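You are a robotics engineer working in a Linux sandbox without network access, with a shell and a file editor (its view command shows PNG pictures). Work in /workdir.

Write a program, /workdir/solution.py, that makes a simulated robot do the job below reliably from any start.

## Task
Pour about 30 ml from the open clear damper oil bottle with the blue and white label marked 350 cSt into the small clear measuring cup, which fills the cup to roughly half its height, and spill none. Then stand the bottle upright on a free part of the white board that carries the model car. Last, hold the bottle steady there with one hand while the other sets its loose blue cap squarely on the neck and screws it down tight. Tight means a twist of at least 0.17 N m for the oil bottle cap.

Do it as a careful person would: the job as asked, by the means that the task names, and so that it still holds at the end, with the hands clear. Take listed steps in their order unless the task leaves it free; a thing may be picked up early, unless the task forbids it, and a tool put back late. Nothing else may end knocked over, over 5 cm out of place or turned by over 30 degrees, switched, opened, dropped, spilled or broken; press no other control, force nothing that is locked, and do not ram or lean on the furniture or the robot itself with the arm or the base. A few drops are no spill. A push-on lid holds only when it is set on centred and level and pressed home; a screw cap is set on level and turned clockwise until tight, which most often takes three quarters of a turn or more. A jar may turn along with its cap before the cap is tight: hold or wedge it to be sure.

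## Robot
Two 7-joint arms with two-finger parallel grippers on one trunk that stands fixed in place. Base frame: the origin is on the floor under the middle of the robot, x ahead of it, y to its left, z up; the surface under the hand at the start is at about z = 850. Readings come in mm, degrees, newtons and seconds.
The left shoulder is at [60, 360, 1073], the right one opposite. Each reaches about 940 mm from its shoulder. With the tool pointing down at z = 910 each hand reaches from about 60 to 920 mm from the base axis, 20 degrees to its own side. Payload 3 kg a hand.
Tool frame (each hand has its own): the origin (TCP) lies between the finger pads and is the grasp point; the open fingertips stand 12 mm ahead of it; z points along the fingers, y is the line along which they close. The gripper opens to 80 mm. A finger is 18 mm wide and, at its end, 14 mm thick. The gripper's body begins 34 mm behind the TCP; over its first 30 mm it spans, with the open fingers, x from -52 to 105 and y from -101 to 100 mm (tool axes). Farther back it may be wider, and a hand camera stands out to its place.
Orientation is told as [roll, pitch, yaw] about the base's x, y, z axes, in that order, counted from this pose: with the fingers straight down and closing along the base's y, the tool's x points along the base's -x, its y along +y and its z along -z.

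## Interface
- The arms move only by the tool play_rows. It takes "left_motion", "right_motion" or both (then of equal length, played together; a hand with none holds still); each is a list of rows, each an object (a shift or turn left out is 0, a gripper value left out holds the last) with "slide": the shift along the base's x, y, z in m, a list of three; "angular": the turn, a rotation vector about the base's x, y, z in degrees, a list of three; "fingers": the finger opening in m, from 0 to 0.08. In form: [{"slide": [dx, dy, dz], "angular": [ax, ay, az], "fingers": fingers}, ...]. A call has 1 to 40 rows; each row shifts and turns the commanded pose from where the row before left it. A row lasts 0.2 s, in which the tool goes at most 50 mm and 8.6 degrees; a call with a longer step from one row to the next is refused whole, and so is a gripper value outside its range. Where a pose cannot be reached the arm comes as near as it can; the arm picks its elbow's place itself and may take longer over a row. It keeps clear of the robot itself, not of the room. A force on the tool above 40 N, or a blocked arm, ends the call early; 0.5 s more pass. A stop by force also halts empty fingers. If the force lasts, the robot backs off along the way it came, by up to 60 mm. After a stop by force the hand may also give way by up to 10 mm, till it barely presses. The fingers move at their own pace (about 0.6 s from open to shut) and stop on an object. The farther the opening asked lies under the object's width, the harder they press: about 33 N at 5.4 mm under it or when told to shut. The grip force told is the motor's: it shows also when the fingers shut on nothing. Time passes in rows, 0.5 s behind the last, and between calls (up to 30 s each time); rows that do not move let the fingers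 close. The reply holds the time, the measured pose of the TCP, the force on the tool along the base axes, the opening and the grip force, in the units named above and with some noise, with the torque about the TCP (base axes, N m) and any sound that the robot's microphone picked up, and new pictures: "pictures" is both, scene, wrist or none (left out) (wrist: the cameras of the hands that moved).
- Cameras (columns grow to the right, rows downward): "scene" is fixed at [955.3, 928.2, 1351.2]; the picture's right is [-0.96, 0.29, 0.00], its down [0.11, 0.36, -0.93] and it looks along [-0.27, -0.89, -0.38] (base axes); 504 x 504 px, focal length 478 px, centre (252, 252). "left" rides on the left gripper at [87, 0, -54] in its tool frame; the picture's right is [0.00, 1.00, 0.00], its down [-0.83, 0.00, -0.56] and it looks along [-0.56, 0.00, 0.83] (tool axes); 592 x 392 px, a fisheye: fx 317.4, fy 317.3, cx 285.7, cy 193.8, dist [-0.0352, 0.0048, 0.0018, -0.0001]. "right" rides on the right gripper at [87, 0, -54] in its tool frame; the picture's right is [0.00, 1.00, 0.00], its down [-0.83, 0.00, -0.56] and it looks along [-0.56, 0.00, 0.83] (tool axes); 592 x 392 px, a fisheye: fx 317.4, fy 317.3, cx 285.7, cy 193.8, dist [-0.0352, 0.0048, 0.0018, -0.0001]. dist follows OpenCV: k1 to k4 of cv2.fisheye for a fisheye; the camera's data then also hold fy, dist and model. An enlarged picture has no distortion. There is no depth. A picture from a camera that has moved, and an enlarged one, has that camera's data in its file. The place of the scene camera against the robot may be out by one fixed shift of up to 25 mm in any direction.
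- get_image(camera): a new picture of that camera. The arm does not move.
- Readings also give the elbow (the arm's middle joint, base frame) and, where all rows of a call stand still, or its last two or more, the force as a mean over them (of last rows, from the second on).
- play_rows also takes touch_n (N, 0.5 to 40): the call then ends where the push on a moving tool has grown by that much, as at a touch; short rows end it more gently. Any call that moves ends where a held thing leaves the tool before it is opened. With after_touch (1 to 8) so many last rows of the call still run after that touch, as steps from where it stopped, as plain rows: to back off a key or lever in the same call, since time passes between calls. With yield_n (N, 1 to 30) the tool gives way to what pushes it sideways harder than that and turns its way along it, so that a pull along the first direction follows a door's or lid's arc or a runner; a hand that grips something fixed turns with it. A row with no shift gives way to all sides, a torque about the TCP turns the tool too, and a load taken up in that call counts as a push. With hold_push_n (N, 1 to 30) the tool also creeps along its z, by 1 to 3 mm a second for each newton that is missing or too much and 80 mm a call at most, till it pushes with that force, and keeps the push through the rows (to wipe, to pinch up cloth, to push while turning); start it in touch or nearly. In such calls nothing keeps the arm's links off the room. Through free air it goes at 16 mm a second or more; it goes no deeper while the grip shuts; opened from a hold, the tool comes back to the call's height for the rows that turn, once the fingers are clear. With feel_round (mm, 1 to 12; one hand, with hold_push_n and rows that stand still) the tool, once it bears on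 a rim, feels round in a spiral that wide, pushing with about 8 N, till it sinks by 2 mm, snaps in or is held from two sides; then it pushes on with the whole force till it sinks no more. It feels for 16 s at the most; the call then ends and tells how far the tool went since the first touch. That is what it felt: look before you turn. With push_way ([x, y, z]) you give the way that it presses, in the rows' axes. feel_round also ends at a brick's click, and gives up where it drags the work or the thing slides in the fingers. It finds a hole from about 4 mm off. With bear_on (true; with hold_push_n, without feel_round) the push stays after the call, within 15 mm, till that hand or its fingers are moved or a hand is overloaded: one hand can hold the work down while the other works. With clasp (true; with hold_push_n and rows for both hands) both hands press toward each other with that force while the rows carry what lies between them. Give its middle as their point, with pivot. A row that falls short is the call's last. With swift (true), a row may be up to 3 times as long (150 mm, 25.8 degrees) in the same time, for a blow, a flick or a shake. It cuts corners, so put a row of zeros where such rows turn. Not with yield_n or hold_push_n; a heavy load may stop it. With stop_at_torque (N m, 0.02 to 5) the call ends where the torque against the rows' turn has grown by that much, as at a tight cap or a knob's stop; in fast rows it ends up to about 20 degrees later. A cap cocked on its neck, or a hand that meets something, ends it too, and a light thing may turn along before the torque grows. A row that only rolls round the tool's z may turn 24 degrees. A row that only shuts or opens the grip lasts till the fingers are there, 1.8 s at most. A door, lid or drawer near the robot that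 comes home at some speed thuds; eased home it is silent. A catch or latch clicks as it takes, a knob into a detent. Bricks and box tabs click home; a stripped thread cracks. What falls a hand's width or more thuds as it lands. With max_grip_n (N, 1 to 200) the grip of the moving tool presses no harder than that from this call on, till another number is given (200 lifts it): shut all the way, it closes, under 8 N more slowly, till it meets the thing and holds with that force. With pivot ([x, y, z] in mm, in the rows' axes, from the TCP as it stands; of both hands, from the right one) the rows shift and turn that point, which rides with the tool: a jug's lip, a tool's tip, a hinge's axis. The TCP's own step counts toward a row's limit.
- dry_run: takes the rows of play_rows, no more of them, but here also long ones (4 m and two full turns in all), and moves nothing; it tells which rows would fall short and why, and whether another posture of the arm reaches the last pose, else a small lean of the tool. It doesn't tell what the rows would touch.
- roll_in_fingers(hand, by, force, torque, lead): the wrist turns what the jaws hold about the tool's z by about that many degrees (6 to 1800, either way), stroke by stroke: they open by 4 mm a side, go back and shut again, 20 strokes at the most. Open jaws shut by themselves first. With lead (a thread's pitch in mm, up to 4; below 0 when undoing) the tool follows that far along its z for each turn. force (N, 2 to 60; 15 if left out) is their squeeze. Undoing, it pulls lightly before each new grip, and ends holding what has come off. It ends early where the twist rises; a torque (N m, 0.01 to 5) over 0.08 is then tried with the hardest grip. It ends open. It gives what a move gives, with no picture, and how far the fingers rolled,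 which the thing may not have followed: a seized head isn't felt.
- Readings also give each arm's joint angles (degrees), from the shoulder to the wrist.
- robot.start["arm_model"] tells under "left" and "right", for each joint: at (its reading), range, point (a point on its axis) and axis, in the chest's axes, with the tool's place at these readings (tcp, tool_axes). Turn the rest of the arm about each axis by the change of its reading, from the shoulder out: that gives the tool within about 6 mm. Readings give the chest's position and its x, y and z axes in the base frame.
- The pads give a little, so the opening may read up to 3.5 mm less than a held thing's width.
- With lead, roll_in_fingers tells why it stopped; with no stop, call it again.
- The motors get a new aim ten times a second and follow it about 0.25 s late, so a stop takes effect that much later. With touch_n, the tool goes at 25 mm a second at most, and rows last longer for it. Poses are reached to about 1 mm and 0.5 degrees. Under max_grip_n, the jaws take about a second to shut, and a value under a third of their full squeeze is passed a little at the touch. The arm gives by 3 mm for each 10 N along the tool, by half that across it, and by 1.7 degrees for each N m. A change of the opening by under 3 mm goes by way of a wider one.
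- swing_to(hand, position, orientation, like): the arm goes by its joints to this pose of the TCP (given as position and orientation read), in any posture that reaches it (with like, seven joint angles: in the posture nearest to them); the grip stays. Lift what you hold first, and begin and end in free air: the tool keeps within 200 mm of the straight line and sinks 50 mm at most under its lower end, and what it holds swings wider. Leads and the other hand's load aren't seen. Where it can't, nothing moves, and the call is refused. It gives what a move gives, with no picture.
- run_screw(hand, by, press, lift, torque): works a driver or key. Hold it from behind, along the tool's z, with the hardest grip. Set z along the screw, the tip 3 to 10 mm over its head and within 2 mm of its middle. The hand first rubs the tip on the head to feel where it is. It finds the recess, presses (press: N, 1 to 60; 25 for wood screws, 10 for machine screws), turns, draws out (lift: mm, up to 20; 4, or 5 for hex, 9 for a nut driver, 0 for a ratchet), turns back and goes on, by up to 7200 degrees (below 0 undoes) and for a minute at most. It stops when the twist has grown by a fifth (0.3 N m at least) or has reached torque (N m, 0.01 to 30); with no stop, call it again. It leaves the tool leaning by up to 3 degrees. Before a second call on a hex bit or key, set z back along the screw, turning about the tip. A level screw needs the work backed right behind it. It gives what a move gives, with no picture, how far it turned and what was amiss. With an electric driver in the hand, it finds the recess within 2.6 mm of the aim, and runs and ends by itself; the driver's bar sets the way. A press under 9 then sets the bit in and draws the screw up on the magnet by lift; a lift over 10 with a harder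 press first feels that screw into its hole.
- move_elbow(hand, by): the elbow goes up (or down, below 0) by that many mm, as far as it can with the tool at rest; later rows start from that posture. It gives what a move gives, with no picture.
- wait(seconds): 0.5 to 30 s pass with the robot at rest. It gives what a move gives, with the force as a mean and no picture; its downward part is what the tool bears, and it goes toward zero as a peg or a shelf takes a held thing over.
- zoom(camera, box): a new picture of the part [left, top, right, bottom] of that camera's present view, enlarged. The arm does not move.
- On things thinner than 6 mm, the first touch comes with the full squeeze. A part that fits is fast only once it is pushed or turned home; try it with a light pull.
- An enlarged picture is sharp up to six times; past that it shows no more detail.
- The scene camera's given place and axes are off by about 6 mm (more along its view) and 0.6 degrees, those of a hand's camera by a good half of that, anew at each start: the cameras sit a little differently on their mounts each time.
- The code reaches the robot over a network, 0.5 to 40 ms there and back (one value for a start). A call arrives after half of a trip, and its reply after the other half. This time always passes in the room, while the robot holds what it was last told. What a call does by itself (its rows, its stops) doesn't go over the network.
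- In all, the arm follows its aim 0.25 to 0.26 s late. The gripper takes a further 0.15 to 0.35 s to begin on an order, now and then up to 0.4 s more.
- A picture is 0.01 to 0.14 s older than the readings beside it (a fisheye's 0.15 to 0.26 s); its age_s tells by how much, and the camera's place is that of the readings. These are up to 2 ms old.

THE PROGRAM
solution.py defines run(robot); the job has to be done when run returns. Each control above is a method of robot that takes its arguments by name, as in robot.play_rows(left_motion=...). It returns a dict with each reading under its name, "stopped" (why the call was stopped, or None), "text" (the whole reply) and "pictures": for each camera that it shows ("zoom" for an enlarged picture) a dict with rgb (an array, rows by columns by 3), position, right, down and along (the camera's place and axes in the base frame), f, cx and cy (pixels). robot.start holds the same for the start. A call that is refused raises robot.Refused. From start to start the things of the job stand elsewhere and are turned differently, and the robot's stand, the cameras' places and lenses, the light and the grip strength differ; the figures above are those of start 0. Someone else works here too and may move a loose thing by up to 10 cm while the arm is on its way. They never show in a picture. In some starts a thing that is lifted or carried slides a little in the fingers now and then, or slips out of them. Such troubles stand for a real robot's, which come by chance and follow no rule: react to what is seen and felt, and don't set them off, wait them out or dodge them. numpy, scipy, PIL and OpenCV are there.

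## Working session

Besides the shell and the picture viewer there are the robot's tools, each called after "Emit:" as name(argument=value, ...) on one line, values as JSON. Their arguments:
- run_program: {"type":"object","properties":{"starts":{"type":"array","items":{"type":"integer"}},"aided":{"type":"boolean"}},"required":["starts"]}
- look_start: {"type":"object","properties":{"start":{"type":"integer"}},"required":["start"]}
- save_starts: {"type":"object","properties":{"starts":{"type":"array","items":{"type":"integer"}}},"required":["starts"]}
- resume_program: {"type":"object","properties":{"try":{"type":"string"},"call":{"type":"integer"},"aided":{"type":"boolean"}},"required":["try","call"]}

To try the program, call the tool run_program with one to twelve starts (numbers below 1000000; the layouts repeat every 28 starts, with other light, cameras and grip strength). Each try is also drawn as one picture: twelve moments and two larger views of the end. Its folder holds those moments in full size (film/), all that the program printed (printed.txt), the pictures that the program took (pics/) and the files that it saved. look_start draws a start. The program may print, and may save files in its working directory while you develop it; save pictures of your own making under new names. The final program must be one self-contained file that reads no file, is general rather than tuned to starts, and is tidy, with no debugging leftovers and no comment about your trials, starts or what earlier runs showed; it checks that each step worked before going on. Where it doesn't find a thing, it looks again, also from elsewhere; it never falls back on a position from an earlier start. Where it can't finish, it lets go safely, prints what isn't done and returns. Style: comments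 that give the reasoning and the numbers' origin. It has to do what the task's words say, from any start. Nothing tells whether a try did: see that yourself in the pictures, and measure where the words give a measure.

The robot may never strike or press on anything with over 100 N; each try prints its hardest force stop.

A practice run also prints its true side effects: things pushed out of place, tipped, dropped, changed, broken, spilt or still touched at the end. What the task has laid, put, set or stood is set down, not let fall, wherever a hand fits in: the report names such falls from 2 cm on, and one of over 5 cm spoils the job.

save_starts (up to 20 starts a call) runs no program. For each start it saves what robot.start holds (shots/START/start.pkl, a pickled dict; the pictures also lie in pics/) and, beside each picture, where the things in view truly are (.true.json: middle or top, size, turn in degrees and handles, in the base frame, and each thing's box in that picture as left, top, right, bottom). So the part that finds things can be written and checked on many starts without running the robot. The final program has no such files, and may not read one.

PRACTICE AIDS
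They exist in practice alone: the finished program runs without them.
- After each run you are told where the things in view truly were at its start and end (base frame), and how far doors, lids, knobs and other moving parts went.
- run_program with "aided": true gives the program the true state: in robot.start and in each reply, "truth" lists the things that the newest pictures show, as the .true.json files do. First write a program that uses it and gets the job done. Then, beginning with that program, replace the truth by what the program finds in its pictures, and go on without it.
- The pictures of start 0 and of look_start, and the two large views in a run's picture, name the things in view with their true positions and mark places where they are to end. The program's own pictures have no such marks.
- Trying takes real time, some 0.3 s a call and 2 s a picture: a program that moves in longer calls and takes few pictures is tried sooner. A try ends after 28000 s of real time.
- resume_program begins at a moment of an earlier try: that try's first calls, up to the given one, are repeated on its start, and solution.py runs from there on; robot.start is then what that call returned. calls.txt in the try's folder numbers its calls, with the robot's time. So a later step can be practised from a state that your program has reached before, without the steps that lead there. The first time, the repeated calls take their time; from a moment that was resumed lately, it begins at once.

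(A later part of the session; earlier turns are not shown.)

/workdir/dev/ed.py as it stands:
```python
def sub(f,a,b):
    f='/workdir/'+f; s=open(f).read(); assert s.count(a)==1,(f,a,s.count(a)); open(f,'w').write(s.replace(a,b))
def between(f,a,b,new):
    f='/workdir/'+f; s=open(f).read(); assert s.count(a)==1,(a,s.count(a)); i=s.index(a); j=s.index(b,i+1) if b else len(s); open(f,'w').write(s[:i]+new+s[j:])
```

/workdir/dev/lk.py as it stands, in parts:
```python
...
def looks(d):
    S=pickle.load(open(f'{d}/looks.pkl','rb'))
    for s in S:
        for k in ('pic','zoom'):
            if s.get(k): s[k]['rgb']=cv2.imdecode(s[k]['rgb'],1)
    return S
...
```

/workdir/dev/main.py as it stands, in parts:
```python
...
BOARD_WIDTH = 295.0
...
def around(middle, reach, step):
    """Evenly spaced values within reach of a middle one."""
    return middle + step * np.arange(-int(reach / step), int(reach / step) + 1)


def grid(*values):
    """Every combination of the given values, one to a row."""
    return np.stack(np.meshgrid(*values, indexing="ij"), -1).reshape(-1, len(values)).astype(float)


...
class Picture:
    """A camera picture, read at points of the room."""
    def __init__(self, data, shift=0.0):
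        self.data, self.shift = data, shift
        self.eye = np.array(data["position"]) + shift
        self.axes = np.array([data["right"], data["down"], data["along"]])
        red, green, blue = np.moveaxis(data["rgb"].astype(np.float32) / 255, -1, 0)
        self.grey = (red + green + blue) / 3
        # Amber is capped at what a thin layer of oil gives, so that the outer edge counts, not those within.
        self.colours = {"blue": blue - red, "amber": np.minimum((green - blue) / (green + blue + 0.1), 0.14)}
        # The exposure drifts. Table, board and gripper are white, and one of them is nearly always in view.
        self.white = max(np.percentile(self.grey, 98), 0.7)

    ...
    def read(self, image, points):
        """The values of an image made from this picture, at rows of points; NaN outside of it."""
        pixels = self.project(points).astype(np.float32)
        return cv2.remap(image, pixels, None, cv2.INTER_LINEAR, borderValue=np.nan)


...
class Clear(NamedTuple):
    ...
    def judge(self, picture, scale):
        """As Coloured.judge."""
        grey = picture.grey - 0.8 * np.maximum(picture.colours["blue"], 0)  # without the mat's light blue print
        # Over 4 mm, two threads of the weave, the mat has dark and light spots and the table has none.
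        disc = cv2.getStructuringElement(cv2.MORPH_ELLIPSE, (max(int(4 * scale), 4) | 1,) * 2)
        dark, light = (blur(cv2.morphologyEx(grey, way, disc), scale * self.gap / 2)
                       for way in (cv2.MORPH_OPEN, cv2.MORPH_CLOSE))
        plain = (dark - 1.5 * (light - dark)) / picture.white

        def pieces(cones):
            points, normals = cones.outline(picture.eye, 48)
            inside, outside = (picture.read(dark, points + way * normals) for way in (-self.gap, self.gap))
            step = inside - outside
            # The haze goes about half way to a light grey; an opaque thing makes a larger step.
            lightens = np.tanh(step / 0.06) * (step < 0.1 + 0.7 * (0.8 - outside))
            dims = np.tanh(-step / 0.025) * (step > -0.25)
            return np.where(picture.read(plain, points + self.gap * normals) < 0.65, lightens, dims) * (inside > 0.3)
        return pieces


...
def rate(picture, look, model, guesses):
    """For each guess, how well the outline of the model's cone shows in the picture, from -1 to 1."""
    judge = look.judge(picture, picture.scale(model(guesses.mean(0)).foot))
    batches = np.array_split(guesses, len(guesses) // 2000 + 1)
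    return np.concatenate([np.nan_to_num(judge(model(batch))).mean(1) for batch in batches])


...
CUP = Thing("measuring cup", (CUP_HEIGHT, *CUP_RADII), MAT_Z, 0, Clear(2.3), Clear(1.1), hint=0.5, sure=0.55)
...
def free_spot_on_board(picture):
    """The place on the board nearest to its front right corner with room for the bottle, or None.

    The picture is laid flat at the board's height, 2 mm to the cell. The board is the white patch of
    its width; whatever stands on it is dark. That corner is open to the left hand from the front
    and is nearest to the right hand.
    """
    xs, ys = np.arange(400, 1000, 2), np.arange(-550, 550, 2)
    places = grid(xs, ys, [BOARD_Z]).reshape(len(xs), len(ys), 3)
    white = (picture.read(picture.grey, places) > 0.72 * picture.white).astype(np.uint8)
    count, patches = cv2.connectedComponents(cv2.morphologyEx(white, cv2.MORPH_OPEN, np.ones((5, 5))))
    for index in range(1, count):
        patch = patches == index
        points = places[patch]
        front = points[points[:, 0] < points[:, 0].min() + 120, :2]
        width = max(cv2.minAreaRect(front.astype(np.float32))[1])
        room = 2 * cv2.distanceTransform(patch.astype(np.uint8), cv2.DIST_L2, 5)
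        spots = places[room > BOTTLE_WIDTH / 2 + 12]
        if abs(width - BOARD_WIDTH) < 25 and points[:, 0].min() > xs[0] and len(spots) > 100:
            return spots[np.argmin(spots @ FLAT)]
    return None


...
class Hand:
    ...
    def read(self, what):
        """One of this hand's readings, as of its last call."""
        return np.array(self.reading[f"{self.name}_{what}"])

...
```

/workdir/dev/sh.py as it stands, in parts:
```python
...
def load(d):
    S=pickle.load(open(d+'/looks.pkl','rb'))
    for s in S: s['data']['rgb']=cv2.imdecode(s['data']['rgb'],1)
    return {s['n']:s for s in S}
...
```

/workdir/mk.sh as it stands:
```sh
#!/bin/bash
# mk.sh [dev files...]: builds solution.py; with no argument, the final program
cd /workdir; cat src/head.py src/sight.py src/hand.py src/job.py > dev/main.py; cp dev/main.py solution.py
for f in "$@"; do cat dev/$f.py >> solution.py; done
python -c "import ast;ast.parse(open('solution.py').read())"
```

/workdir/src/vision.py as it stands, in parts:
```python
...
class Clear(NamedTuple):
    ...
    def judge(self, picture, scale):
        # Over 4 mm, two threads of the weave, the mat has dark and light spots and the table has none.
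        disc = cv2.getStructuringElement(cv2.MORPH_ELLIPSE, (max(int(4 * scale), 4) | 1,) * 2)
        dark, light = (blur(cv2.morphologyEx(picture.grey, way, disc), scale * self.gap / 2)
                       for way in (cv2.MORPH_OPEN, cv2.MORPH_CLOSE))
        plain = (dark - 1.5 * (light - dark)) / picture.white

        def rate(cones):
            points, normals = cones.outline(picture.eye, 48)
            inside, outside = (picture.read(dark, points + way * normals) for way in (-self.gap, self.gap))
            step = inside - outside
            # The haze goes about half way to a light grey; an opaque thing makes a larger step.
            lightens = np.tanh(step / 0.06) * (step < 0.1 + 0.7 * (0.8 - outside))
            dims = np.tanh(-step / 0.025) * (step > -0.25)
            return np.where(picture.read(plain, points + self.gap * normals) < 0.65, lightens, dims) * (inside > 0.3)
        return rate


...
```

Emit:
run_program(starts=[315,25,26,24], aided=true)

```text
start 315: the program ran to its end; ended at 219 s after 163 calls; force stops 0; side effects: none; picture: runs/027_start315/film.png
truly, at the start (base frame, mm): damper oil bottle middle [530.0, -246.0, 905.0], turned 161.0 degrees; measuring cup middle [623.0, 231.0, 882.0], turned 177.0 degrees; set-up board middle [858.0, 0.0, 860.0], turned -90.0 degrees; rear axle middle [699.0, -8.0, 904.0], turned to 0.0 degrees (shut 0.0, open 360.0); spur gear middle [710.0, -354.0, 859.0], turned -90.0 degrees; dusting brush middle [688.0, -494.0, 858.0], turned -20.0 degrees; parts tray middle [710.0, -330.0, 863.0], turned -90.0 degrees; spur gear middle [710.0, -304.0, 859.0], turned -90.0 degrees; wheel hub middle [699.0, -46.0, 904.0], turned to 0.0 degrees (shut 0.0, open 360.0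); oil bottle cap middle [630.0, -220.0, 861.0], turned -90.0 degrees; pinion gear middle [721.0, -33.0, 907.0], turned to -0.0 degrees (shut 0.0, open 360.0); plus battery lead middle [803.0, 28.0, 914.0]; hex driver middle [865.0, -426.0, 938.0], turned -90.0 degrees; hex driver middle [865.0, -462.0, 938.0], turned -90.0 degrees; model car chassis middle [823.0, 0.0, 918.0], turned -90.0 degrees; hex driver middle [865.0, -498.0, 938.0], turned -90.0 degrees
truly, at the end (base frame, mm): damper oil bottle middle [687.0, -121.0, 922.0], turned -179.0 degrees; measuring cup middle [623.0, 231.0, 882.0], turned 177.0 degrees; set-up board middle [858.0, 0.0, 860.0], turned -90.0 degrees; oil bottle cap middle [687.0, -121.0, 973.0], turned 77.0 degrees; wheel hub middle [699.0, -46.0, 904.0], turned to 0.0 degrees (shut 0.0, open 360.0); pinion gear middle [721.0, -33.0, 907.0], turned to -0.0 degrees (shut 0.0, open 360.0); rear axle middle [699.0, -8.0, 904.0], turned to 0.0 degrees (shut 0.0, open 360.0); spur gear middle [710.0, -304.0, 859.0], turned -90.0 degrees; parts tray middle [710.0, -330.0, 863.0], turned -90.0 degrees; plus battery plug middle [772.0, 35.0, 913.0], turned -69.0 degrees; model car chassis middle [823.0, 0.0, 918.0], turned -90.0 degrees; car stand middle [790.0, 6.0, 877.0], turned -90.0 degrees; spur gear middle [710.0, -354.0, 859.0], turned -90.0 degrees; plus battery lead middle [803.0, 28.0, 914.0]; minus battery lead middle [801.0, 19.0, 903.0]; tie rod middle [884.0, -17.0, 914.0], turned to -0.0 degrees (shut -15.0, open 15.0)
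truly, parts that move: rear axle turns from 0 (shut) to 360 (open) degrees: 0 at the start, 0 to 0 on the way, 0 at the end; wheel hub turns from 0 (shut) to 360 (open) degrees: 0 at the start, 0 to 0 on the way, 0 at the end; pinion gear turns from 0 (shut) to 360 (open) degrees: -0 at the start, -0 to -0 on the way, -0 at the end; lap timer reset key slides from 0 (shut) to 1 (open) mm: -0 at the start, -0 to -0 on the way, -0 at the end; transmitter steering wheel turns from 0 (shut) to 35 (open) degrees: 0 at the start, 0 to 0 on the way, 0 at the end; lap timer start key slides from 0 (shut) to 1 (open) mm: -0 at the start, -0 to -0 on the way, -0 at the end; tie rod turns from -15 (shut) to 15 (open) degrees: 0 at the start, 0 to 0 on the way, -0 at the end; steering knuckle turns from -8 (shut) to 95 (open) degrees: 0 at the start, 0 to 0 on the way, 0 at the end
Poured about 30 ml.
The bottle stands on the board.
The cap is tight at 0.26 N m.

start 25: the program ran to its end; ended at 211 s after 169 calls; force stops 0; side effects: none; picture: runs/027_start25/film.png
truly, at the start (base frame, mm): damper oil bottle middle [532.0, 174.0, 905.0], turned -130.0 degrees; measuring cup middle [648.0, 236.0, 882.0], turned -178.0 degrees; set-up board middle [858.0, 50.0, 860.0], turned -90.0 degrees; oil bottle cap middle [630.0, -170.0, 861.0], turned -90.0 degrees; wheel hub middle [699.0, 4.0, 904.0], turned to 0.0 degrees (shut 0.0, open 360.0); spur gear middle [710.0, -254.0, 859.0], turned -90.0 degrees; parts tray middle [710.0, -280.0, 863.0], turned -90.0 degrees; pinion gear middle [721.0, 17.0, 907.0], turned to -0.0 degrees (shut 0.0, open 360.0); spur gear middle [710.0, -304.0, 859.0], turned -90.0 degrees; rear axle middle [699.0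, 42.0, 904.0], turned to 0.0 degrees (shut 0.0, open 360.0); battery pack middle [700.0, 470.0, 862.0], turned -83.0 degrees; plus battery plug middle [772.0, 85.0, 913.0], turned -69.0 degrees; model car chassis middle [823.0, 50.0, 918.0], turned -90.0 degrees; cleaning swab middle [765.0, 302.0, 855.0], turned -22.0 degrees; minus battery lead middle [801.0, 69.0, 903.0]; plus battery lead middle [803.0, 78.0, 914.0]
truly, at the end (base frame, mm): damper oil bottle middle [680.0, -65.0, 922.0], turned -162.0 degrees; measuring cup middle [648.0, 236.0, 882.0], turned -178.0 degrees; set-up board middle [858.0, 50.0, 860.0], turned -90.0 degrees; oil bottle cap middle [680.0, -65.0, 973.0], turned 61.0 degrees; wheel hub middle [699.0, 4.0, 904.0], turned to 0.0 degrees (shut 0.0, open 360.0); pinion gear middle [721.0, 17.0, 907.0], turned to -0.0 degrees (shut 0.0, open 360.0); rear axle middle [699.0, 42.0, 904.0], turned to 0.0 degrees (shut 0.0, open 360.0); spur gear middle [710.0, -254.0, 859.0], turned -90.0 degrees; parts tray middle [710.0, -280.0, 863.0], turned -90.0 degrees; plus battery plug middle [772.0, 85.0, 913.0], turned -69.0 degrees; model car chassis middle [823.0, 50.0, 918.0], turned -90.0 degrees; plus battery lead middle [803.0, 78.0, 914.0]; car stand middle [790.0, 56.0, 877.0], turned -90.0 degrees; minus battery lead middle [801.0, 69.0, 903.0]; spur gear middle [710.0, -304.0, 859.0], turned -90.0 degrees; tie rod middle [884.0, 33.0, 914.0], turned to -0.0 degrees (shut -15.0, open 15.0)
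truly, parts that move: wheel hub turns from 0 (shut) to 360 (open) degrees: 0 at the start, 0 to 0 on the way, 0 at the end; pinion gear turns from 0 (shut) to 360 (open) degrees: -0 at the start, -0 to -0 on the way, -0 at the end; rear axle turns from 0 (shut) to 360 (open) degrees: 0 at the start, 0 to 0 on the way, 0 at the end; transmitter power switch slides from 0 (shut) to 10 (open) mm: 0 at the start, 0 to 0 on the way, 0 at the end; lap timer reset key slides from 0 (shut) to 1 (open) mm: -0 at the start, -0 to -0 on the way, -0 at the end; tie rod turns from -15 (shut) to 15 (open) degrees: 0 at the start, 0 to 0 on the way, -0 at the end; stub axle turns from 0 (shut) to 360 (open) degrees: -0 at the start, -0 to -0 on the way, -0 at the end; tie rod turns from -15 (shut) to 15 (open) degrees: -0 at the start, -0 to -0 on the way, -0 at the end
Poured about 31 ml.
The bottle stands on the board.
The cap is tight at 0.28 N m.

start 26: the program ran to its end; ended at 221 s after 170 calls; force stops 0; side effects: none; picture: runs/027_start26/film.png
truly, at the start (base frame, mm): damper oil bottle middle [517.0, -117.0, 905.0], turned -66.0 degrees; measuring cup middle [641.0, 255.0, 882.0], turned 22.0 degrees; set-up board middle [858.0, 0.0, 860.0], turned -90.0 degrees; oil bottle cap middle [630.0, -220.0, 861.0], turned -90.0 degrees; spur gear middle [710.0, -304.0, 859.0], turned -90.0 degrees; parts tray middle [710.0, -330.0, 863.0], turned -90.0 degrees; spur gear middle [710.0, -354.0, 859.0], turned -90.0 degrees; cleaning swab middle [765.0, 252.0, 855.0], turned -22.0 degrees; battery pack middle [700.0, 420.0, 862.0], turned -83.0 degrees; battery pack middle [768.0, 375.0, 862.0], turned -86.0 degrees; dusting brush middle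 [688.0, -494.0, 858.0], turned -20.0 degrees; wheel hub middle [699.0, -46.0, 904.0], turned to 0.0 degrees (shut 0.0, open 360.0); rear axle middle [699.0, -8.0, 904.0], turned to 0.0 degrees (shut 0.0, open 360.0); plus battery lead middle [803.0, 28.0, 914.0]; gear grease lid middle [842.0, 106.0, 884.0], turned -87.0 degrees; pinion gear middle [721.0, -33.0, 907.0], turned to -0.0 degrees (shut 0.0, open 360.0)
truly, at the end (base frame, mm): damper oil bottle middle [681.0, -118.0, 922.0], turned -60.0 degrees; measuring cup middle [641.0, 255.0, 882.0], turned 22.0 degrees; set-up board middle [858.0, 0.0, 860.0], turned -90.0 degrees; oil bottle cap middle [681.0, -118.0, 973.0], turned 61.0 degrees; wheel hub middle [699.0, -46.0, 904.0], turned to 0.0 degrees (shut 0.0, open 360.0); pinion gear middle [721.0, -33.0, 907.0], turned to -0.0 degrees (shut 0.0, open 360.0); rear axle middle [699.0, -8.0, 904.0], turned to 0.0 degrees (shut 0.0, open 360.0); spur gear middle [710.0, -304.0, 859.0], turned -90.0 degrees; parts tray middle [710.0, -330.0, 863.0], turned -90.0 degrees; plus battery plug middle [772.0, 35.0, 913.0], turned -69.0 degrees; car stand middle [790.0, 6.0, 877.0], turned -90.0 degrees; model car chassis middle [823.0, 0.0, 918.0], turned -90.0 degrees; spur gear middle [710.0, -354.0, 859.0], turned -90.0 degrees; minus battery plug middle [779.0, 30.0, 891.0], turned -127.0 degrees; plus battery lead middle [803.0, 28.0, 914.0]; minus battery lead middle [801.0, 19.0, 903.0]
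truly, parts that move: wheel hub turns from 0 (shut) to 360 (open) degrees: 0 at the start, 0 to 0 on the way, 0 at the end; rear axle turns from 0 (shut) to 360 (open) degrees: 0 at the start, 0 to 0 on the way, 0 at the end; pinion gear turns from 0 (shut) to 360 (open) degrees: -0 at the start, -0 to -0 on the way, -0 at the end; lap timer reset key slides from 0 (shut) to 1 (open) mm: -0 at the start, -0 to -0 on the way, -0 at the end; transmitter steering wheel turns from 0 (shut) to 35 (open) degrees: 0 at the start, 0 to 0 on the way, 0 at the end; lap timer start key slides from 0 (shut) to 1 (open) mm: -0 at the start, -0 to -0 on the way, -0 at the end; transmitter power switch slides from 0 (shut) to 10 (open) mm: 0 at the start, 0 to 0 on the way, 0 at the end; tie rod turns from -15 (shut) to 15 (open) degrees: 0 at the start, 0 to 0 on the way, -0 at the end
Poured about 31 ml.
The bottle stands on the board.
The cap is tight at 0.29 N m.

start 24: the program ran to its end; ended at 206 s after 161 calls; force stops 0; side effects: none; picture: runs/027_start24/film.png
truly, at the start (base frame, mm): damper oil bottle middle [473.0, -45.0, 905.0], turned 45.0 degrees; measuring cup middle [628.0, 373.0, 882.0], turned 137.0 degrees; set-up board middle [858.0, 50.0, 860.0], turned -90.0 degrees; oil bottle cap middle [630.0, -170.0, 861.0], turned -90.0 degrees; spur gear middle [710.0, -254.0, 859.0], turned -90.0 degrees; wheel hub middle [699.0, 4.0, 904.0], turned to 0.0 degrees (shut 0.0, open 360.0); parts tray middle [710.0, -280.0, 863.0], turned -90.0 degrees; pinion gear middle [721.0, 17.0, 907.0], turned to -0.0 degrees (shut 0.0, open 360.0); spur gear middle [710.0, -304.0, 859.0], turned -90.0 degrees; rear axle middle [699.0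, 42.0, 904.0], turned to 0.0 degrees (shut 0.0, open 360.0); cleaning swab middle [765.0, 302.0, 855.0], turned -22.0 degrees; nut driver middle [906.0, -216.0, 862.0], turned 65.0 degrees; battery pack middle [700.0, 470.0, 862.0], turned -83.0 degrees; model car chassis middle [823.0, 50.0, 918.0], turned -90.0 degrees; hex driver middle [865.0, -376.0, 938.0], turned -90.0 degrees; plus battery lead middle [803.0, 78.0, 914.0]
truly, at the end (base frame, mm): damper oil bottle middle [680.0, -62.0, 922.0], turned 42.0 degrees; measuring cup middle [628.0, 373.0, 882.0], turned 137.0 degrees; set-up board middle [858.0, 50.0, 860.0], turned -90.0 degrees; oil bottle cap middle [680.0, -62.0, 973.0], turned 64.0 degrees; wheel hub middle [699.0, 4.0, 904.0], turned to 0.0 degrees (shut 0.0, open 360.0); pinion gear middle [721.0, 17.0, 907.0], turned to -0.0 degrees (shut 0.0, open 360.0); rear axle middle [699.0, 42.0, 904.0], turned to 0.0 degrees (shut 0.0, open 360.0); spur gear middle [710.0, -254.0, 859.0], turned -90.0 degrees; parts tray middle [710.0, -280.0, 863.0], turned -90.0 degrees; plus battery plug middle [772.0, 85.0, 913.0], turned -69.0 degrees; model car chassis middle [823.0, 50.0, 918.0], turned -90.0 degrees; plus battery lead middle [803.0, 78.0, 914.0]; car stand middle [790.0, 56.0, 877.0], turned -90.0 degrees; minus battery lead middle [801.0, 69.0, 903.0]; minus battery plug middle [779.0, 80.0, 891.0], turned -127.0 degrees; spur gear middle [710.0, -304.0, 859.0], turned -90.0 degrees
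truly, parts that move: wheel hub turns from 0 (shut) to 360 (open) degrees: 0 at the start, 0 to 0 on the way, 0 at the end; pinion gear turns from 0 (shut) to 360 (open) degrees: -0 at the start, -0 to -0 on the way, -0 at the end; rear axle turns from 0 (shut) to 360 (open) degrees: 0 at the start, 0 to 0 on the way, 0 at the end; lap timer reset key slides from 0 (shut) to 1 (open) mm: -0 at the start, -0 to -0 on the way, -0 at the end; tie rod turns from -15 (shut) to 15 (open) degrees: 0 at the start, 0 to 0 on the way, 0 at the end; tie rod turns from -15 (shut) to 15 (open) degrees: -0 at the start, -0 to -0 on the way, -0 at the end; steering knuckle turns from -8 (shut) to 95 (open) degrees: 0 at the start, 0 to 0 on the way, 0 at the end; tie rod turns from -15 (shut) to 15 (open) degrees: 0 at the start, 0 to 0 on the way, -0 at the end
Poured about 30 ml.
The bottle stands on the board.
The cap is tight at 0.26 N m.
```

```bash
cd /workdir && python dev/ax.py '027*'; python dev/dg.py '027*' | cut -c1-330; grep "screw_cap_down<" runs/027_start315/log.txt | cut -c1-150 | head -18
```

```text
027_start24    cam [-0.6 -0.7] seat+x [-0.1  0.6] seat [-0.7 -0.3] hold [-1.1  0.4] regrips off [ 0.7  1.7  1.6  1.4] z [ 980.3  978.6  978.6  977.7] F [ 0.6  2.7  3.5]
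027_start25    cam [-1.3 -0.5] seat+x [ 0.5  0.7] seat [ 0.2  0.2] hold [-0.6  0.6] regrips off [ 1.2  1.8  1.5  1.2] z [ 979.7  977.3  977.5  978.1] F [ 0.9  1.4  1. ]
027_start26    cam [-1.3 -1.7] seat+x [-0.6 -0.8] seat [-0.1 -0.1] hold [ 0.9  0.2] regrips off [ 1.6  3.   3.5  3.8] z [ 980.4  978.6  977.4  978.5] F [ 1.8  4.9  5.4]
027_start315   cam [-1.2 -1.3] seat+x [-0.9  0.2] seat [-0.8  0.4] hold [ 0.2 -0.6] regrips off [ 1.5  1.4  1.4  1.6] z [ 980.6  977.9  977.8  978.9] F [ 0.7  2.3  1.9]
rms [ 1.6  0.9  0.6] max [ 2.1  1.   0.9] mean [[-1.1 -1.1]
 [-0.3  0.2]
 [-0.3  0.1]]
027_start24 cup0.88 bottle0.88 held bottle0.94 cap0.91 held cap0.85 shift [-1.7  0.8  0.3] [-0.9 -1.8  0.1] maxF 6
    oil None 6.20 14.2 22.5 29.3 twist 0.2 0.23 0.26 spot [680. -64. 867.] h20.2
    123:cap dz-12.5 d[-0.8  0.2]
027_start25 cup0.74 bottle0.82 held bottle0.93 cap0.95 held cap0.84 shift [-1.1 -3.1  3.5] [-1.1 -0.5 -2.2] maxF 5
    oil None 5.94 14.8 24.2 27.3 29.8 twist 0.18 0.22 0.24 0.28 spot [678. -66. 867.] h20.1
    128:cap dz-12.3 d[0.5 0.2]
027_start26 cup0.78 bottle0.83 held bottle0.93 cap0.92 held cap0.87 shift [-5.8 -0.   1.9] [-2.3 -0.9  1.3] maxF 6
    oil None 3.66 14.1 22.8 27.1 30.2 twist 0.18 0.23 0.21 0.29 spot [ 682. -118.  867.] h20.2
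    128:cap dz-2.8 d[1.  0.4]; 129:capFEEL dz-12.2 d[-0.4 -0.4]
027_start315 cup0.75 bottle0.73 held bottle0.85 cap0.95 held cap0.87 shift [ 3.4  2.  -7.8] [2.1 3.  1.1] maxF 5
    oil None 7.26 15.2 24.2 28.8 twist 0.18 0.25 0.26 spot None spot [ 688. -120.  867.] h20.2
    125:cap dz-12.8 d[-0.2 -0.1]
126 play_ r screw_cap_down<cap_bottle t 161.4 [686.1, -120.6, 981.7] F [-1.0, 0.2, -0.1] T [-0.01, -0.01, -0.01] Lz 0.01 o 41.7 0.1  
127 play_ r screw_cap_down<cap_bottle t 162.4 [685.5, -121.0, 980.6] F [-0.4, -0.6, -1.2] T [-0.02, -0.01, -0.01] Lz 0.02 o 41.7 0.0  
128 play_ r screw_cap_down<cap_bottle t 164.1 [685.6, -121.3, 980.7] F [-0.2, -0.3, 0.1] T [-0.02, -0.05, -0.02] Lz -0.03 o 24.2 32.3  
129 play_ r screw_cap_down<cap_bottle t 167.8 [686.0, -120.1, 979.9] F [-0.4, 0.6, 3.3] T [-0.04, -0.07, 0.0] Lz -0.01 o 24.2 32.3  
130 play_ r screw_cap_down<cap_bottle t 168.9 [685.9, -121.3, 977.4] F [0.7, 0.5, -0.3] T [0.01, 0.01, 0.0] Lz 0.0 o 41.5 0.0  
131 play_ r screw_cap_down<cap_bottle t 172.9 [685.6, -121.3, 977.9] F [0.5, 0.1, 0.4] T [-0.05, 0.01, -0.02] Lz 0.0 o 41.5 0.2  
132 play_ r screw_cap_down<cap_bottle t 174.6 [685.6, -121.4, 977.9] F [0.5, 0.8, 0.0] T [-0.02, -0.05, 0.01] Lz -0.03 o 24.6 31.6  
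133 play_ r screw_cap_down<cap_bottle t 178.3 [685.8, -120.1, 976.9] F [-2.0, 1.2, 4.5] T [0.0, 0.0, 0.02] Lz 0.0 o 24.6 32.2  
134 play_ r screw_cap_down<cap_bottle t 179.9 [685.6, -119.9, 977.0] F [0.5, -1.0, -0.5] T [0.03, 0.01, 0.01] Lz -0.07 o 41.5 0.0  
135 play_ r screw_cap_down<cap_bottle t 183.8 [685.7, -120.4, 977.8] F [0.1, 0.3, 0.7] T [-0.01, -0.02, 0.02] Lz -0.01 o 41.5 0.1  
136 play_ r screw_cap_down<cap_bottle t 185.5 [685.8, -120.7, 977.8] F [0.9, -0.8, 0.1] T [0.0, -0.05, 0.02] Lz 0.02 o 24.6 31.9  
137 play_ r screw_cap_down<cap_bottle t 189.2 [685.8, -120.4, 976.8] F [0.8, 1.7, 3.7] T [0.01, -0.07, 0.04] Lz -0.05 o 24.6 31.6  
138 play_ r screw_cap_down<cap_bottle t 190.4 [685.5, -120.4, 974.7] F [-0.6, -1.0, -0.4] T [0.05, 0.01, -0.01] Lz 0.0 o 41.6 0.1  
139 play_ r screw_cap_down<cap_bottle t 194.3 [685.4, -121.4, 978.9] F [0.6, -0.3, 0.3] T [-0.01, -0.01, 0.01] Lz -0.01 o 41.6 0.1  
140 play_ r screw_cap_down<cap_bottle t 195.7 [685.4, -121.2, 979.2] F [1.2, -0.7, -0.3] T [-0.01, -0.01, 0.02] Lz -0.02 o 24.9 31.8  
141 play_ r screw_cap_down<cap_bottle t 197.0 [685.4, -120.8, 978.9] F [-0.5, -1.0, 0.7] T [0.04, 0.01, -0.13] Lz 0.11 o 24.8 32.0 STOP stopped in row
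142 play_ r screw_cap_down<cap_bottle t 198.2 [685.4, -121.2, 978.9] F [0.5, 0.6, 2.6] T [-0.01, 0.05, 0.2] Lz -0.19 o 24.9 32.3  
145 play_ r screw_cap_down<cap_bottle t 201.4 [685.3, -121.1, 978.9] F [0.4, 1.1, -0.1] T [0.01, 0.0, 0.19] Lz -0.22 o 24.9 31.9  
```

```bash
cd /workdir && grep -A44 "= centre_cap" runs/027_start26/log.txt | cut -c1-170 | grep -v "twist<" | head -32; grep -B8 "= centre_cap" runs/027_start26/log.txt | cut -c1-170; tail -12 runs/027_start26/log.txt | cut -c1-170
```

```text
   = centre_cap [681.25, -117.72, 994.41]
126 play_ r set_cap_on<cap_bottle t 151.7 [681.3, -118.3, 995.8] F [0.5, 0.2, -0.5] T [0.0, -0.01, 0.03] Lz 0.04 o 24.8 33.0  
127 play_ r set_cap_on<cap_bottle t 152.7 [681.6, -117.4, 995.9] F [-1.0, -0.2, 0.8] T [-0.01, 0.03, 0.01] Lz -0.01 o 24.8 33.1  
128 play_ r set_cap_on<cap_bottle t 154.6 [682.3, -117.3, 991.6] F [0.7, 0.3, 0.3] T [-0.02, 0.02, 0.02] Lz -0.03 o 24.8 33.0 STOP stopped in row 7 (right hand): the forc
129 play_ r set_cap_on<cap_bottle t 158.7 [680.9, -118.1, 982.2] F [1.3, 1.1, 1.0] T [0.04, 0.0, 0.0] Lz -0.03 o 24.8 32.8 STOP stopped in row 10 (right hand): it sank an
130 play_ r screw_cap_down<cap_bottle t 159.8 [680.9, -118.1, 982.2] F [0.5, -0.4, 0.2] T [0.0, -0.04, 0.03] Lz -0.03 o 41.8 0.0  
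131 play_ r screw_cap_down<cap_bottle t 160.7 [680.2, -119.4, 980.4] F [-1.0, 0.3, -0.1] T [0.01, 0.01, -0.03] Lz 0.01 o 41.8 0.0  
132 play_ r screw_cap_down<cap_bottle t 162.3 [680.0, -119.5, 980.3] F [0.2, 0.5, -0.4] T [0.02, 0.0, 0.0] Lz 0.01 o 25.0 33.0  
133 play_ r screw_cap_down<cap_bottle t 166.1 [679.4, -118.8, 979.3] F [0.1, 1.8, 5.1] T [-0.08, 0.04, 0.0] Lz 0.01 o 25.0 33.4  
134 play_ r screw_cap_down<cap_bottle t 167.6 [679.4, -118.6, 979.3] F [-0.1, -0.1, 0.6] T [0.03, 0.04, 0.01] Lz 0.0 o 41.8 0.0  
135 play_ r screw_cap_down<cap_bottle t 171.5 [679.3, -120.5, 978.6] F [-0.7, 0.4, 0.1] T [-0.02, -0.05, 0.03] Lz 0.02 o 41.8 0.0  
136 play_ r screw_cap_down<cap_bottle t 173.2 [679.2, -120.4, 978.6] F [-1.0, 0.1, -0.3] T [-0.01, 0.03, -0.02] Lz -0.02 o 24.8 32.7  
137 play_ r screw_cap_down<cap_bottle t 177.0 [678.8, -118.6, 977.7] F [-1.2, 4.7, 3.9] T [0.06, 0.04, 0.01] Lz 0.0 o 24.8 32.6  
138 play_ r screw_cap_down<cap_bottle t 178.6 [678.6, -118.8, 977.7] F [-0.3, -0.6, -0.6] T [0.02, 0.03, -0.01] Lz 0.0 o 41.6 0.0  
139 play_ r screw_cap_down<cap_bottle t 182.5 [679.4, -121.1, 977.4] F [0.0, 1.1, -0.1] T [-0.03, 0.0, -0.03] Lz 0.0 o 41.6 0.0  
140 play_ r screw_cap_down<cap_bottle t 184.1 [679.3, -120.9, 977.4] F [-0.7, 0.7, 0.8] T [0.0, 0.0, 0.05] Lz 0.01 o 24.5 32.5  
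141 play_ r screw_cap_down<cap_bottle t 187.8 [678.6, -118.5, 976.7] F [-3.2, 4.4, 3.0] T [0.05, 0.16, 0.02] Lz 0.02 o 24.5 32.8  
142 play_ r screw_cap_down<cap_bottle t 189.8 [678.2, -118.0, 976.7] F [0.5, 0.9, -0.7] T [-0.03, 0.0, -0.05] Lz 0.01 o 42.1 0.1  
143 play_ r screw_cap_down<cap_bottle t 193.7 [679.3, -121.4, 978.5] F [0.5, 0.5, 0.6] T [0.01, 0.01, -0.03] Lz -0.01 o 42.1 0.0  
144 play_ r screw_cap_down<cap_bottle t 195.3 [679.2, -121.1, 978.7] F [-0.5, 0.6, 0.1] T [0.06, 0.0, 0.02] Lz 0.0 o 24.8 33.6  
145 play_ r screw_cap_down<cap_bottle t 196.7 [679.1, -120.5, 978.6] F [-0.4, 0.7, 0.1] T [-0.01, -0.03, -0.12] Lz 0.16 o 24.8 33.3 STOP stopped in row 4 (right hand): th
146 play_ r screw_cap_down<cap_bottle t 197.8 [679.5, -120.1, 978.7] F [-0.7, -0.3, 0.0] T [-0.02, -0.02, 0.16] Lz -0.22 o 24.8 32.9  
   = twist 0.18
149 play_ r screw_cap_down<cap_bottle t 201.0 [679.2, -120.3, 978.6] F [-0.9, -0.1, 0.2] T [0.04, 0.01, 0.21] Lz -0.24 o 24.8 33.1  
   = twist 0.23
152 play_ r screw_cap_down<cap_bottle t 204.1 [679.0, -120.2, 978.6] F [0.1, 0.4, 0.9] T [0.02, 0.0, 0.21] Lz -0.23 o 24.8 32.5  
   = twist 0.21
155 play_ r screw_cap_down<cap_bottle t 207.3 [678.9, -120.1, 978.6] F [-0.8, 0.3, 0.5] T [0.01, 0.01, 0.3] Lz -0.31 o 24.8 32.9  
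   = twist 0.29
158 play_ r cap_bottle t 210.3 [678.9, -120.1, 978.6] F [0.4, 1.0, -0.3] T [0.01, -0.01, 0.03] Lz -0.01 o 45.7 0.1  
159 play_ r cap_bottle t 213.2 [679.7, -120.6, 1088.9] F [-0.3, -0.4, -0.2] T [-0.01, 0.03, -0.03] Lz -0.01 o 45.7 0.0  
     @ cap [681.0, -119.0, 973.0] tilt 0
119 play_ r centre_cap<set_cap_on t 146.9 [683.8, -117.0, 1038.5] F [0.5, 0.5, -0.8] T [-0.02, -0.02, 0.02] Lz 0.03 o 24.8 33.4  
     @ cap [684.0, -117.0, 1032.0] tilt 0
   = 121 held cap (array([ 0.5,  0.6, 14.3]), -1.2) rating 0.93
122 play_ r centre_cap<set_cap_on t 149.2 [684.5, -116.4, 996.0] F [-0.5, 0.2, -0.1] T [0.0, -0.02, 0.03] Lz 0.0 o 24.8 33.1  
123 wait r centre_cap<set_cap_on t 150.2 [684.4, -116.3, 996.1] F [-0.2, -0.7, 0.4] T [-0.04, 0.01, 0.04] Lz 0.01 o 24.8 32.8  
     @ cap [684.0, -117.0, 990.0] tilt 1
   = 125 bottle [ 679.7 -119.7  961.3] rating 0.89 err [-1.3 -1.7  0.5]
   = 125 held cap (array([ 0.9,  0.2, 13.9]), -0.7) rating 0.89
   = centre_cap [681.25, -117.72, 994.41]
158 play_ r cap_bottle t 210.3 [678.9, -120.1, 978.6] F [0.4, 1.0, -0.3] T [0.01, -0.01, 0.03] Lz -0.01 o 45.7 0.1  
159 play_ r cap_bottle t 213.2 [679.7, -120.6, 1088.9] F [-0.3, -0.4, -0.2] T [-0.01, 0.03, -0.03] Lz -0.01 o 45.7 0.0  
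     @ cap [681.0, -119.0, 973.0] tilt 0
   = 161 bottle [ 683.  -118.8  961.8] rating 0.99 err [2.  0.2 1. ]
   = height 20.241335333000382
162 play_ l leave_bottle<let_go t 214.7 [682.5, -118.3, 920.4] F [-1.2, 0.4, -0.3] T [0.0, 0.01, 0.02] Lz 0.02 o 44.0 0.1  
   = 164 bottle [ 682.4 -118.7  961.7] rating 0.98 err [ 1.4 -0.7  0.9]
165 play_ l leave_bottle<let_go t 215.8 [683.0, -118.6, 920.3] F [-0.2, -0.1, 0.5] T [0.0, 0.03, -0.06] Lz -0.06 o 44.0 0.0  
166 play_ l leave_bottle<let_go t 216.9 [682.9, -118.7, 920.4] F [0.5, 0.3, 0.7] T [-0.02, -0.03, -0.03] Lz -0.03 o 54.0 0.1  
   = 168 bottle [ 682.4 -118.7  961.8] rating 0.99 err [ 1.4 -0.7  1. ]
169 play_ l leave_bottle<let_go t 218.0 [682.9, -118.7, 920.4] F [0.2, -0.3, 0.4] T [0.02, 0.0, 0.01] Lz 0.01 o 54.0 0.2  
170 play_ l leave_bottle<let_go t 221.3 [596.2, -142.5, 956.5] F [-0.1, -0.6, -0.7] T [-0.02, -0.01, -0.01] Lz -0.01 o 54.0 0.1  
```

```bash
cd /workdir && cat dev/sh.py | head -20; cat > dev/sp.py <<'EOF'
import sys,glob,pickle,numpy as np,cv2
sys.path.insert(0,'/workdir/dev')
import main as s
from PIL import Image
ims=[]
for d in [d for g in sys.argv[1:] for d in sorted(glob.glob('/workdir/runs/'+g))]:
    try: S=pickle.load(open(d+'/looks.pkl','rb'))
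    except FileNotFoundError: continue
    for e in S:
        if e['kind']=='pic' and e['who'].startswith('find_spot'):
            p=s.Picture({**e['data'],'rgb':cv2.imdecode(e['data']['rgb'],1)})
            xs, ys = np.arange(400, 1000, 2), np.arange(-550, 550, 2)
            places = s.grid(xs, ys, [s.BOARD_Z]).reshape(len(xs), len(ys), 3)
            g=p.read(p.grey, places); white = (g > 0.72 * p.white).astype(np.uint8)
            count, patches = cv2.connectedComponents(cv2.morphologyEx(white, cv2.MORPH_OPEN, np.ones((5, 5))))
            o=[]
            for i in range(1,count):
                pts=places[patches==i]
                if len(pts)<1500: continue
                front = pts[pts[:, 0] < pts[:, 0].min() + 120, :2]
                o.append((int(pts[:,0].min()),int(max(cv2.minAreaRect(front.astype(np.float32))[1])),len(pts)))
            r=s.free_spot_on_board(p); b=e['truth'].get('board',{}).get('centre')
            print(d.split('/')[-1],e['n'],'white %.2f'%p.white,o,None if r is None else (r-b)[:2])
            if r is None or d.endswith('315'): ims.append(np.hstack([np.nan_to_num(g)*255,white*255])[::-1,::-1].astype(np.uint8))
if ims: Image.fromarray(np.vstack(ims[-4:])).save('/workdir/view/a.png')
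EOF
python dev/sp.py '018*' '019*' '020*' '021*' '025*' '027*'
```

```text
"""sh.py rundir cols n n n ... : montage of looks"""
import sys,pickle,cv2,numpy as np
sys.path.insert(0,'/workdir/dev')
def load(d):
    S=pickle.load(open(d+'/looks.pkl','rb'))
    for s in S: s['data']['rgb']=cv2.imdecode(s['data']['rgb'],1)
    return {s['n']:s for s in S}
def show(ims,cols,size=420,out='/workdir/view/a.png'):
    T=[]
    for im in ims:
        k=size/max(im.shape[:2]); im=cv2.resize(im,None,fx=k,fy=k,interpolation=cv2.INTER_AREA)
        t=np.zeros((size,size,3),np.uint8); t[:im.shape[0],:im.shape[1]]=im[:size,:size]; T.append(t)
    while len(T)%cols: T.append(T[0]*0)
    cv2.imwrite(out,np.vstack([np.hstack(T[i:i+cols]) for i in range(0,len(T),cols)])[...,::-1])
if __name__=='__main__':
    S=load('/workdir/runs/'+sys.argv[1]); ims=[]
    for n in sys.argv[3:]:
        im=S[int(n)]['data']['rgb'].copy(); cv2.putText(im,n,(5,25),0,.8,(255,0,0),2); ims.append(im)
    show(ims,int(sys.argv[2]))
018_start1 78 white 0.98 [(400, 875, 47682), (700, 294, 11062)] [-174. -120.]
019_start10 73 white 0.98 [(400, 878, 36674), (652, 300, 11966)] [-174. -114.]
019_start16 78 white 0.95 [(400, 873, 45903), (694, 296, 12919)] [-184. -118.]
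019_start20 73 white 0.94 [(400, 873, 35201), (644, 294, 11774), (828, 161, 1586)] [-180. -116.]
019_start22 78 white 0.86 [(400, 875, 35518), (646, 300, 11898)] [-180. -118.]
019_start4 88 white 0.95 [(400, 873, 38490), (650, 312, 11456)] [-174. -116.]
019_start7 78 white 0.97 [(400, 873, 35942), (650, 310, 12429)] [-176. -116.]
020_start11 88 white 0.90 [(400, 871, 35424), (644, 298, 12099)] [-180. -114.]
020_start13 78 white 0.96 [(400, 873, 36363), (650, 296, 11589)] [-178. -118.]
020_start23 73 white 0.99 [(400, 871, 47710), (702, 312, 11175)] [-174. -116.]
020_start24 78 white 1.00 [(400, 870, 29571), (648, 298, 11958)] [-178. -116.]
020_start26 73 white 0.88 [(400, 871, 35277), (648, 304, 12381)] [-178. -116.]
020_start8 78 white 0.99 [(400, 873, 34232), (650, 315, 12063)] [-178. -116.]
020_start9 83 white 1.00 [(400, 871, 37837), (652, 316, 11847)] [-176. -114.]
021_start25 91 white 0.89 [(400, 875, 35519), (646, 296, 11911), (826, 160, 1593)] [-180. -116.]
021_start3 93 white 1.00 [(400, 873, 35512), (648, 304, 12224)] [-178. -116.]
025_start315 76 white 1.00 [(400, 875, 38184), (656, 308, 12528)] [-172. -118.]
027_start24 76 white 1.00 [(400, 870, 31325), (648, 298, 12057)] [-178. -114.]
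027_start25 81 white 0.94 [(400, 875, 35421), (646, 296, 11928), (826, 161, 1597)] [-180. -116.]
027_start26 81 white 0.86 [(400, 873, 35594), (650, 303, 12422)] [-176. -118.]
027_start315 76 white 1.00 [(400, 873, 38094), (656, 322, 12537)] None
027_start315 78 white 0.99 [(400, 1034, 46873), (636, 134, 2406), (656, 298, 12109)] [-170. -120.]
```

View /workdir/view/a.png

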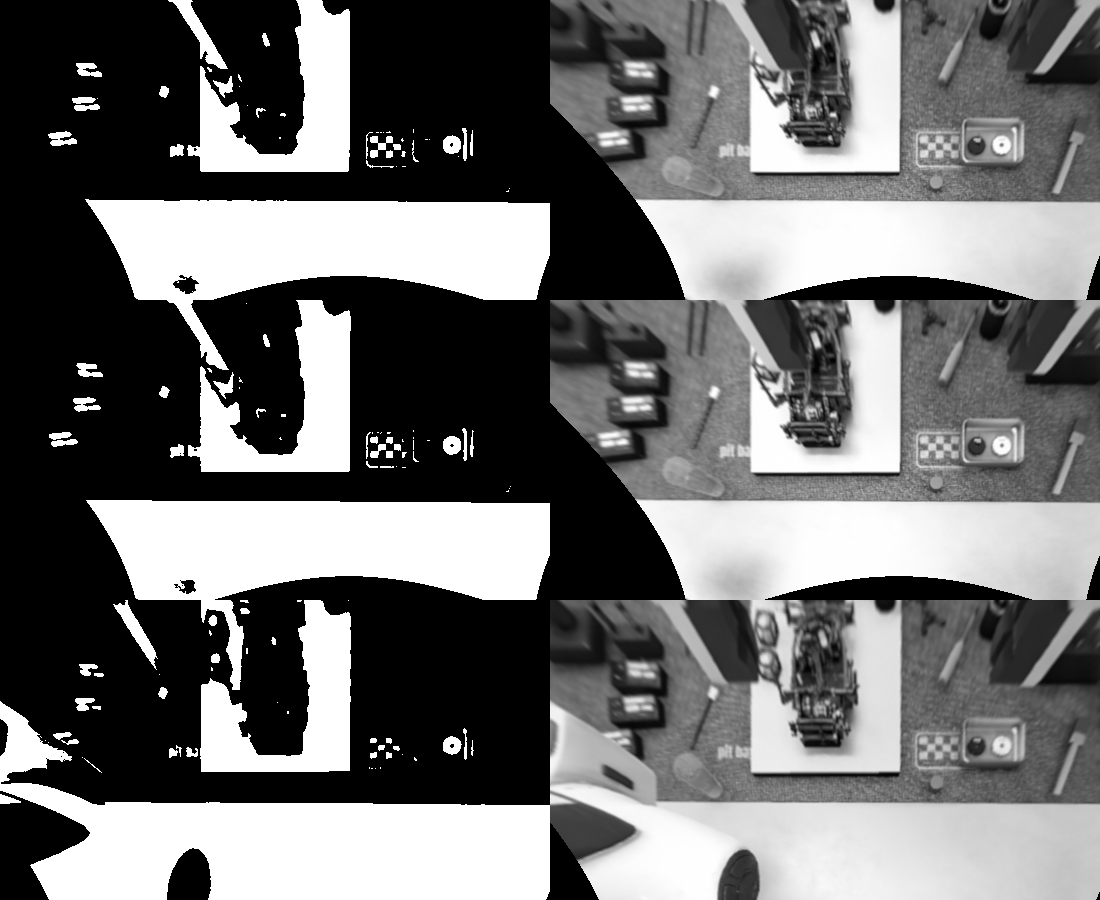

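```bash
cd /workdir && cp dev/main.py dev/main_old.py && python - <<'EOF'
import sys
sys.path.insert(0,'dev')
from ed import sub
f='src/sight.py'
sub(f,'''        self.grey = (red + green + blue) / 3
''','''        # Blue is dimmed, or the mat's light blue print would pass for the white board or for the cup's haze.
        self.grey = (red + green + blue) / 3 - 0.8 * np.maximum(blue - red, 0)
''')
sub(f,'''        grey = picture.grey - 0.8 * np.maximum(picture.colours["blue"], 0)  # without the mat's light blue print
''','')
sub(f,'cv2.morphologyEx(grey, way, disc)','cv2.morphologyEx(picture.grey, way, disc)')
sub(f,'abs(width - BOARD_WIDTH) < 25','abs(width - BOARD_WIDTH) < 35')
EOF
./mk.sh && python dev/sp.py '018*' '019*' '020*' '021*' '025*' '027*'; cat > dev/cmpcup.py <<'EOF'
import sys,glob,pickle,numpy as np,cv2
sys.path.insert(0,'/workdir/dev')
import main as s, main_old as o
for d in [d for g in sys.argv[1:] for d in sorted(glob.glob('/workdir/runs/'+g))]:
    S=pickle.load(open(d+'/looks.pkl','rb')); out=[]
    for e in S:
        if 'cup' in e['truth'] and e['h']=='left' and (e['n']<6 or 'see_cup_ahead' in e['who'] or 'look_into_cup<bring' in e['who']) and 'see_bottle' not in e['who']:
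            data={**e['data'],'rgb':cv2.imdecode(e['data']['rgb'],1)}; c=np.r_[e['truth']['cup']['centre'][:2],853]
            r=[]
            for m in o,s:
                p=m.Picture(data,e['pose'][1]@e['shift']); look=m.CUP.close_look if e['kind']=='zoom' else m.CUP.far_look
                r.append(m.rate(p,look,m.CUP.upright,m.grid(m.around(c[0],9,1),m.around(c[1],9,1),[853])).max())
            out.append('%.2f>%.2f'%tuple(r))
    print(d.split('/')[-1],*out)
EOF
python dev/cmpcup.py '019*' '020*' '027*'
```

```text
018_start1 78 white 0.98 [(400, 875, 47682), (700, 288, 11043)] [-174. -120.]
019_start10 73 white 0.97 [(400, 877, 36845), (652, 298, 11898)] [-174. -114.]
019_start16 78 white 0.94 [(400, 873, 45988), (694, 292, 12758)] [-184. -118.]
019_start20 73 white 0.94 [(400, 873, 35201), (644, 292, 11758), (828, 161, 1586)] [-180. -116.]
019_start22 78 white 0.86 [(400, 875, 35518), (646, 296, 11882)] [-180. -118.]
019_start4 88 white 0.95 [(400, 873, 38499), (650, 294, 11378)] [-174. -116.]
019_start7 78 white 0.96 [(400, 873, 36165), (650, 300, 12271)] [-176. -114.]
020_start11 88 white 0.90 [(400, 871, 35590), (644, 296, 12105)] [-180. -114.]
020_start13 78 white 0.96 [(400, 873, 36363), (650, 292, 11574)] [-178. -118.]
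020_start23 73 white 0.99 [(400, 871, 47710), (702, 292, 11105)] [-174. -116.]
020_start24 78 white 1.00 [(400, 870, 29668), (648, 294, 11876)] [-178. -116.]
020_start26 73 white 0.88 [(400, 871, 35457), (648, 296, 12268)] [-178. -116.]
020_start8 78 white 0.97 [(400, 873, 34965), (650, 296, 11914)] [-178. -114.]
020_start9 83 white 1.00 [(400, 871, 37835), (652, 294, 11528)] [-174. -114.]
021_start25 91 white 0.86 [(400, 875, 35965), (646, 292, 11821), (826, 161, 1584)] [-180. -116.]
021_start3 93 white 1.00 [(400, 873, 35512), (648, 298, 12156)] [-178. -116.]
025_start315 76 white 1.00 [(400, 875, 38184), (656, 300, 12497)] [-172. -118.]
027_start24 76 white 1.00 [(400, 870, 31325), (648, 294, 11971)] [-178. -114.]
027_start25 81 white 0.92 [(400, 875, 35876), (646, 292, 11836), (826, 161, 1594)] [-180. -116.]
027_start26 81 white 0.85 [(400, 873, 35789), (650, 297, 12299)] [-176. -118.]
027_start315 76 white 1.00 [(400, 873, 38094), (656, 300, 12442)] [-172. -120.]
027_start315 78 white 0.99 [(400, 1034, 46873), (636, 134, 2406), (656, 296, 12101)] [-170. -120.]
019_start10 0.95>0.95 0.98>0.98 0.94>0.94 0.95>0.95 0.99>0.99 0.80>0.80
019_start16 0.86>0.86 0.85>0.85 0.95>0.95 0.88>0.88 0.94>0.94 0.93>0.93
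019_start20 0.98>0.98 0.97>0.97 0.98>0.98 0.94>0.94 0.75>0.75 0.73>0.73
019_start22 0.86>0.86 0.87>0.87 0.95>0.95 0.97>0.97 0.95>0.95 0.93>0.93
019_start4 0.82>0.82 0.88>0.88 0.89>0.89 0.91>0.91 0.92>0.92 0.74>0.71
019_start7 0.73>0.73 0.75>0.75 0.86>0.86 0.95>0.95 0.90>0.90 0.82>0.82
020_start11 0.94>0.94 0.97>0.97 0.97>0.97 0.97>0.97 0.98>0.98 0.98>0.98
020_start13 0.91>0.91 0.97>0.97 0.93>0.93 0.92>0.92 0.83>0.82 0.79>0.79
020_start23 0.70>0.70 0.88>0.88 0.96>0.96 0.83>0.83 0.96>0.96 0.96>0.96
020_start24 0.90>0.90 0.97>0.97 0.94>0.94 0.97>0.97 0.90>0.90 0.90>0.90
020_start25 0.78>0.78 0.73>0.73 0.78>0.78 0.00>0.00 0.37>0.37 0.00>0.00 0.00>0.00 0.00>0.00
020_start26 0.74>0.74 0.90>0.90 0.88>0.88 0.98>0.98 0.89>0.89 0.79>0.79
020_start8 0.88>0.88 0.85>0.85 0.94>0.94 0.92>0.92 0.97>0.97 0.96>0.96
020_start9 0.78>0.78 0.69>0.69 0.89>0.89 0.80>0.80 0.97>0.97 0.98>0.98
027_start24 0.91>0.91 0.96>0.96 0.91>0.91 0.96>0.96 0.89>0.89 0.87>0.87
027_start25 0.78>0.78 0.72>0.72 0.82>0.82 0.85>0.85 0.89>0.91 0.74>0.74
027_start26 0.74>0.74 0.90>0.90 0.93>0.93 0.97>0.97 0.87>0.86 0.81>0.81
027_start315 0.76>0.76 0.75>0.75 0.95>0.95 0.95>0.95 0.83>0.83 0.79>0.79
```

```bash
cd /workdir && ./mk.sh && cmp solution.py dev/main.py && md5sum solution.py && awk 'length>120{print FNR": "length}' solution.py
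```

```text
712dd3b747805b35f970cba07ac975d3  solution.py
```

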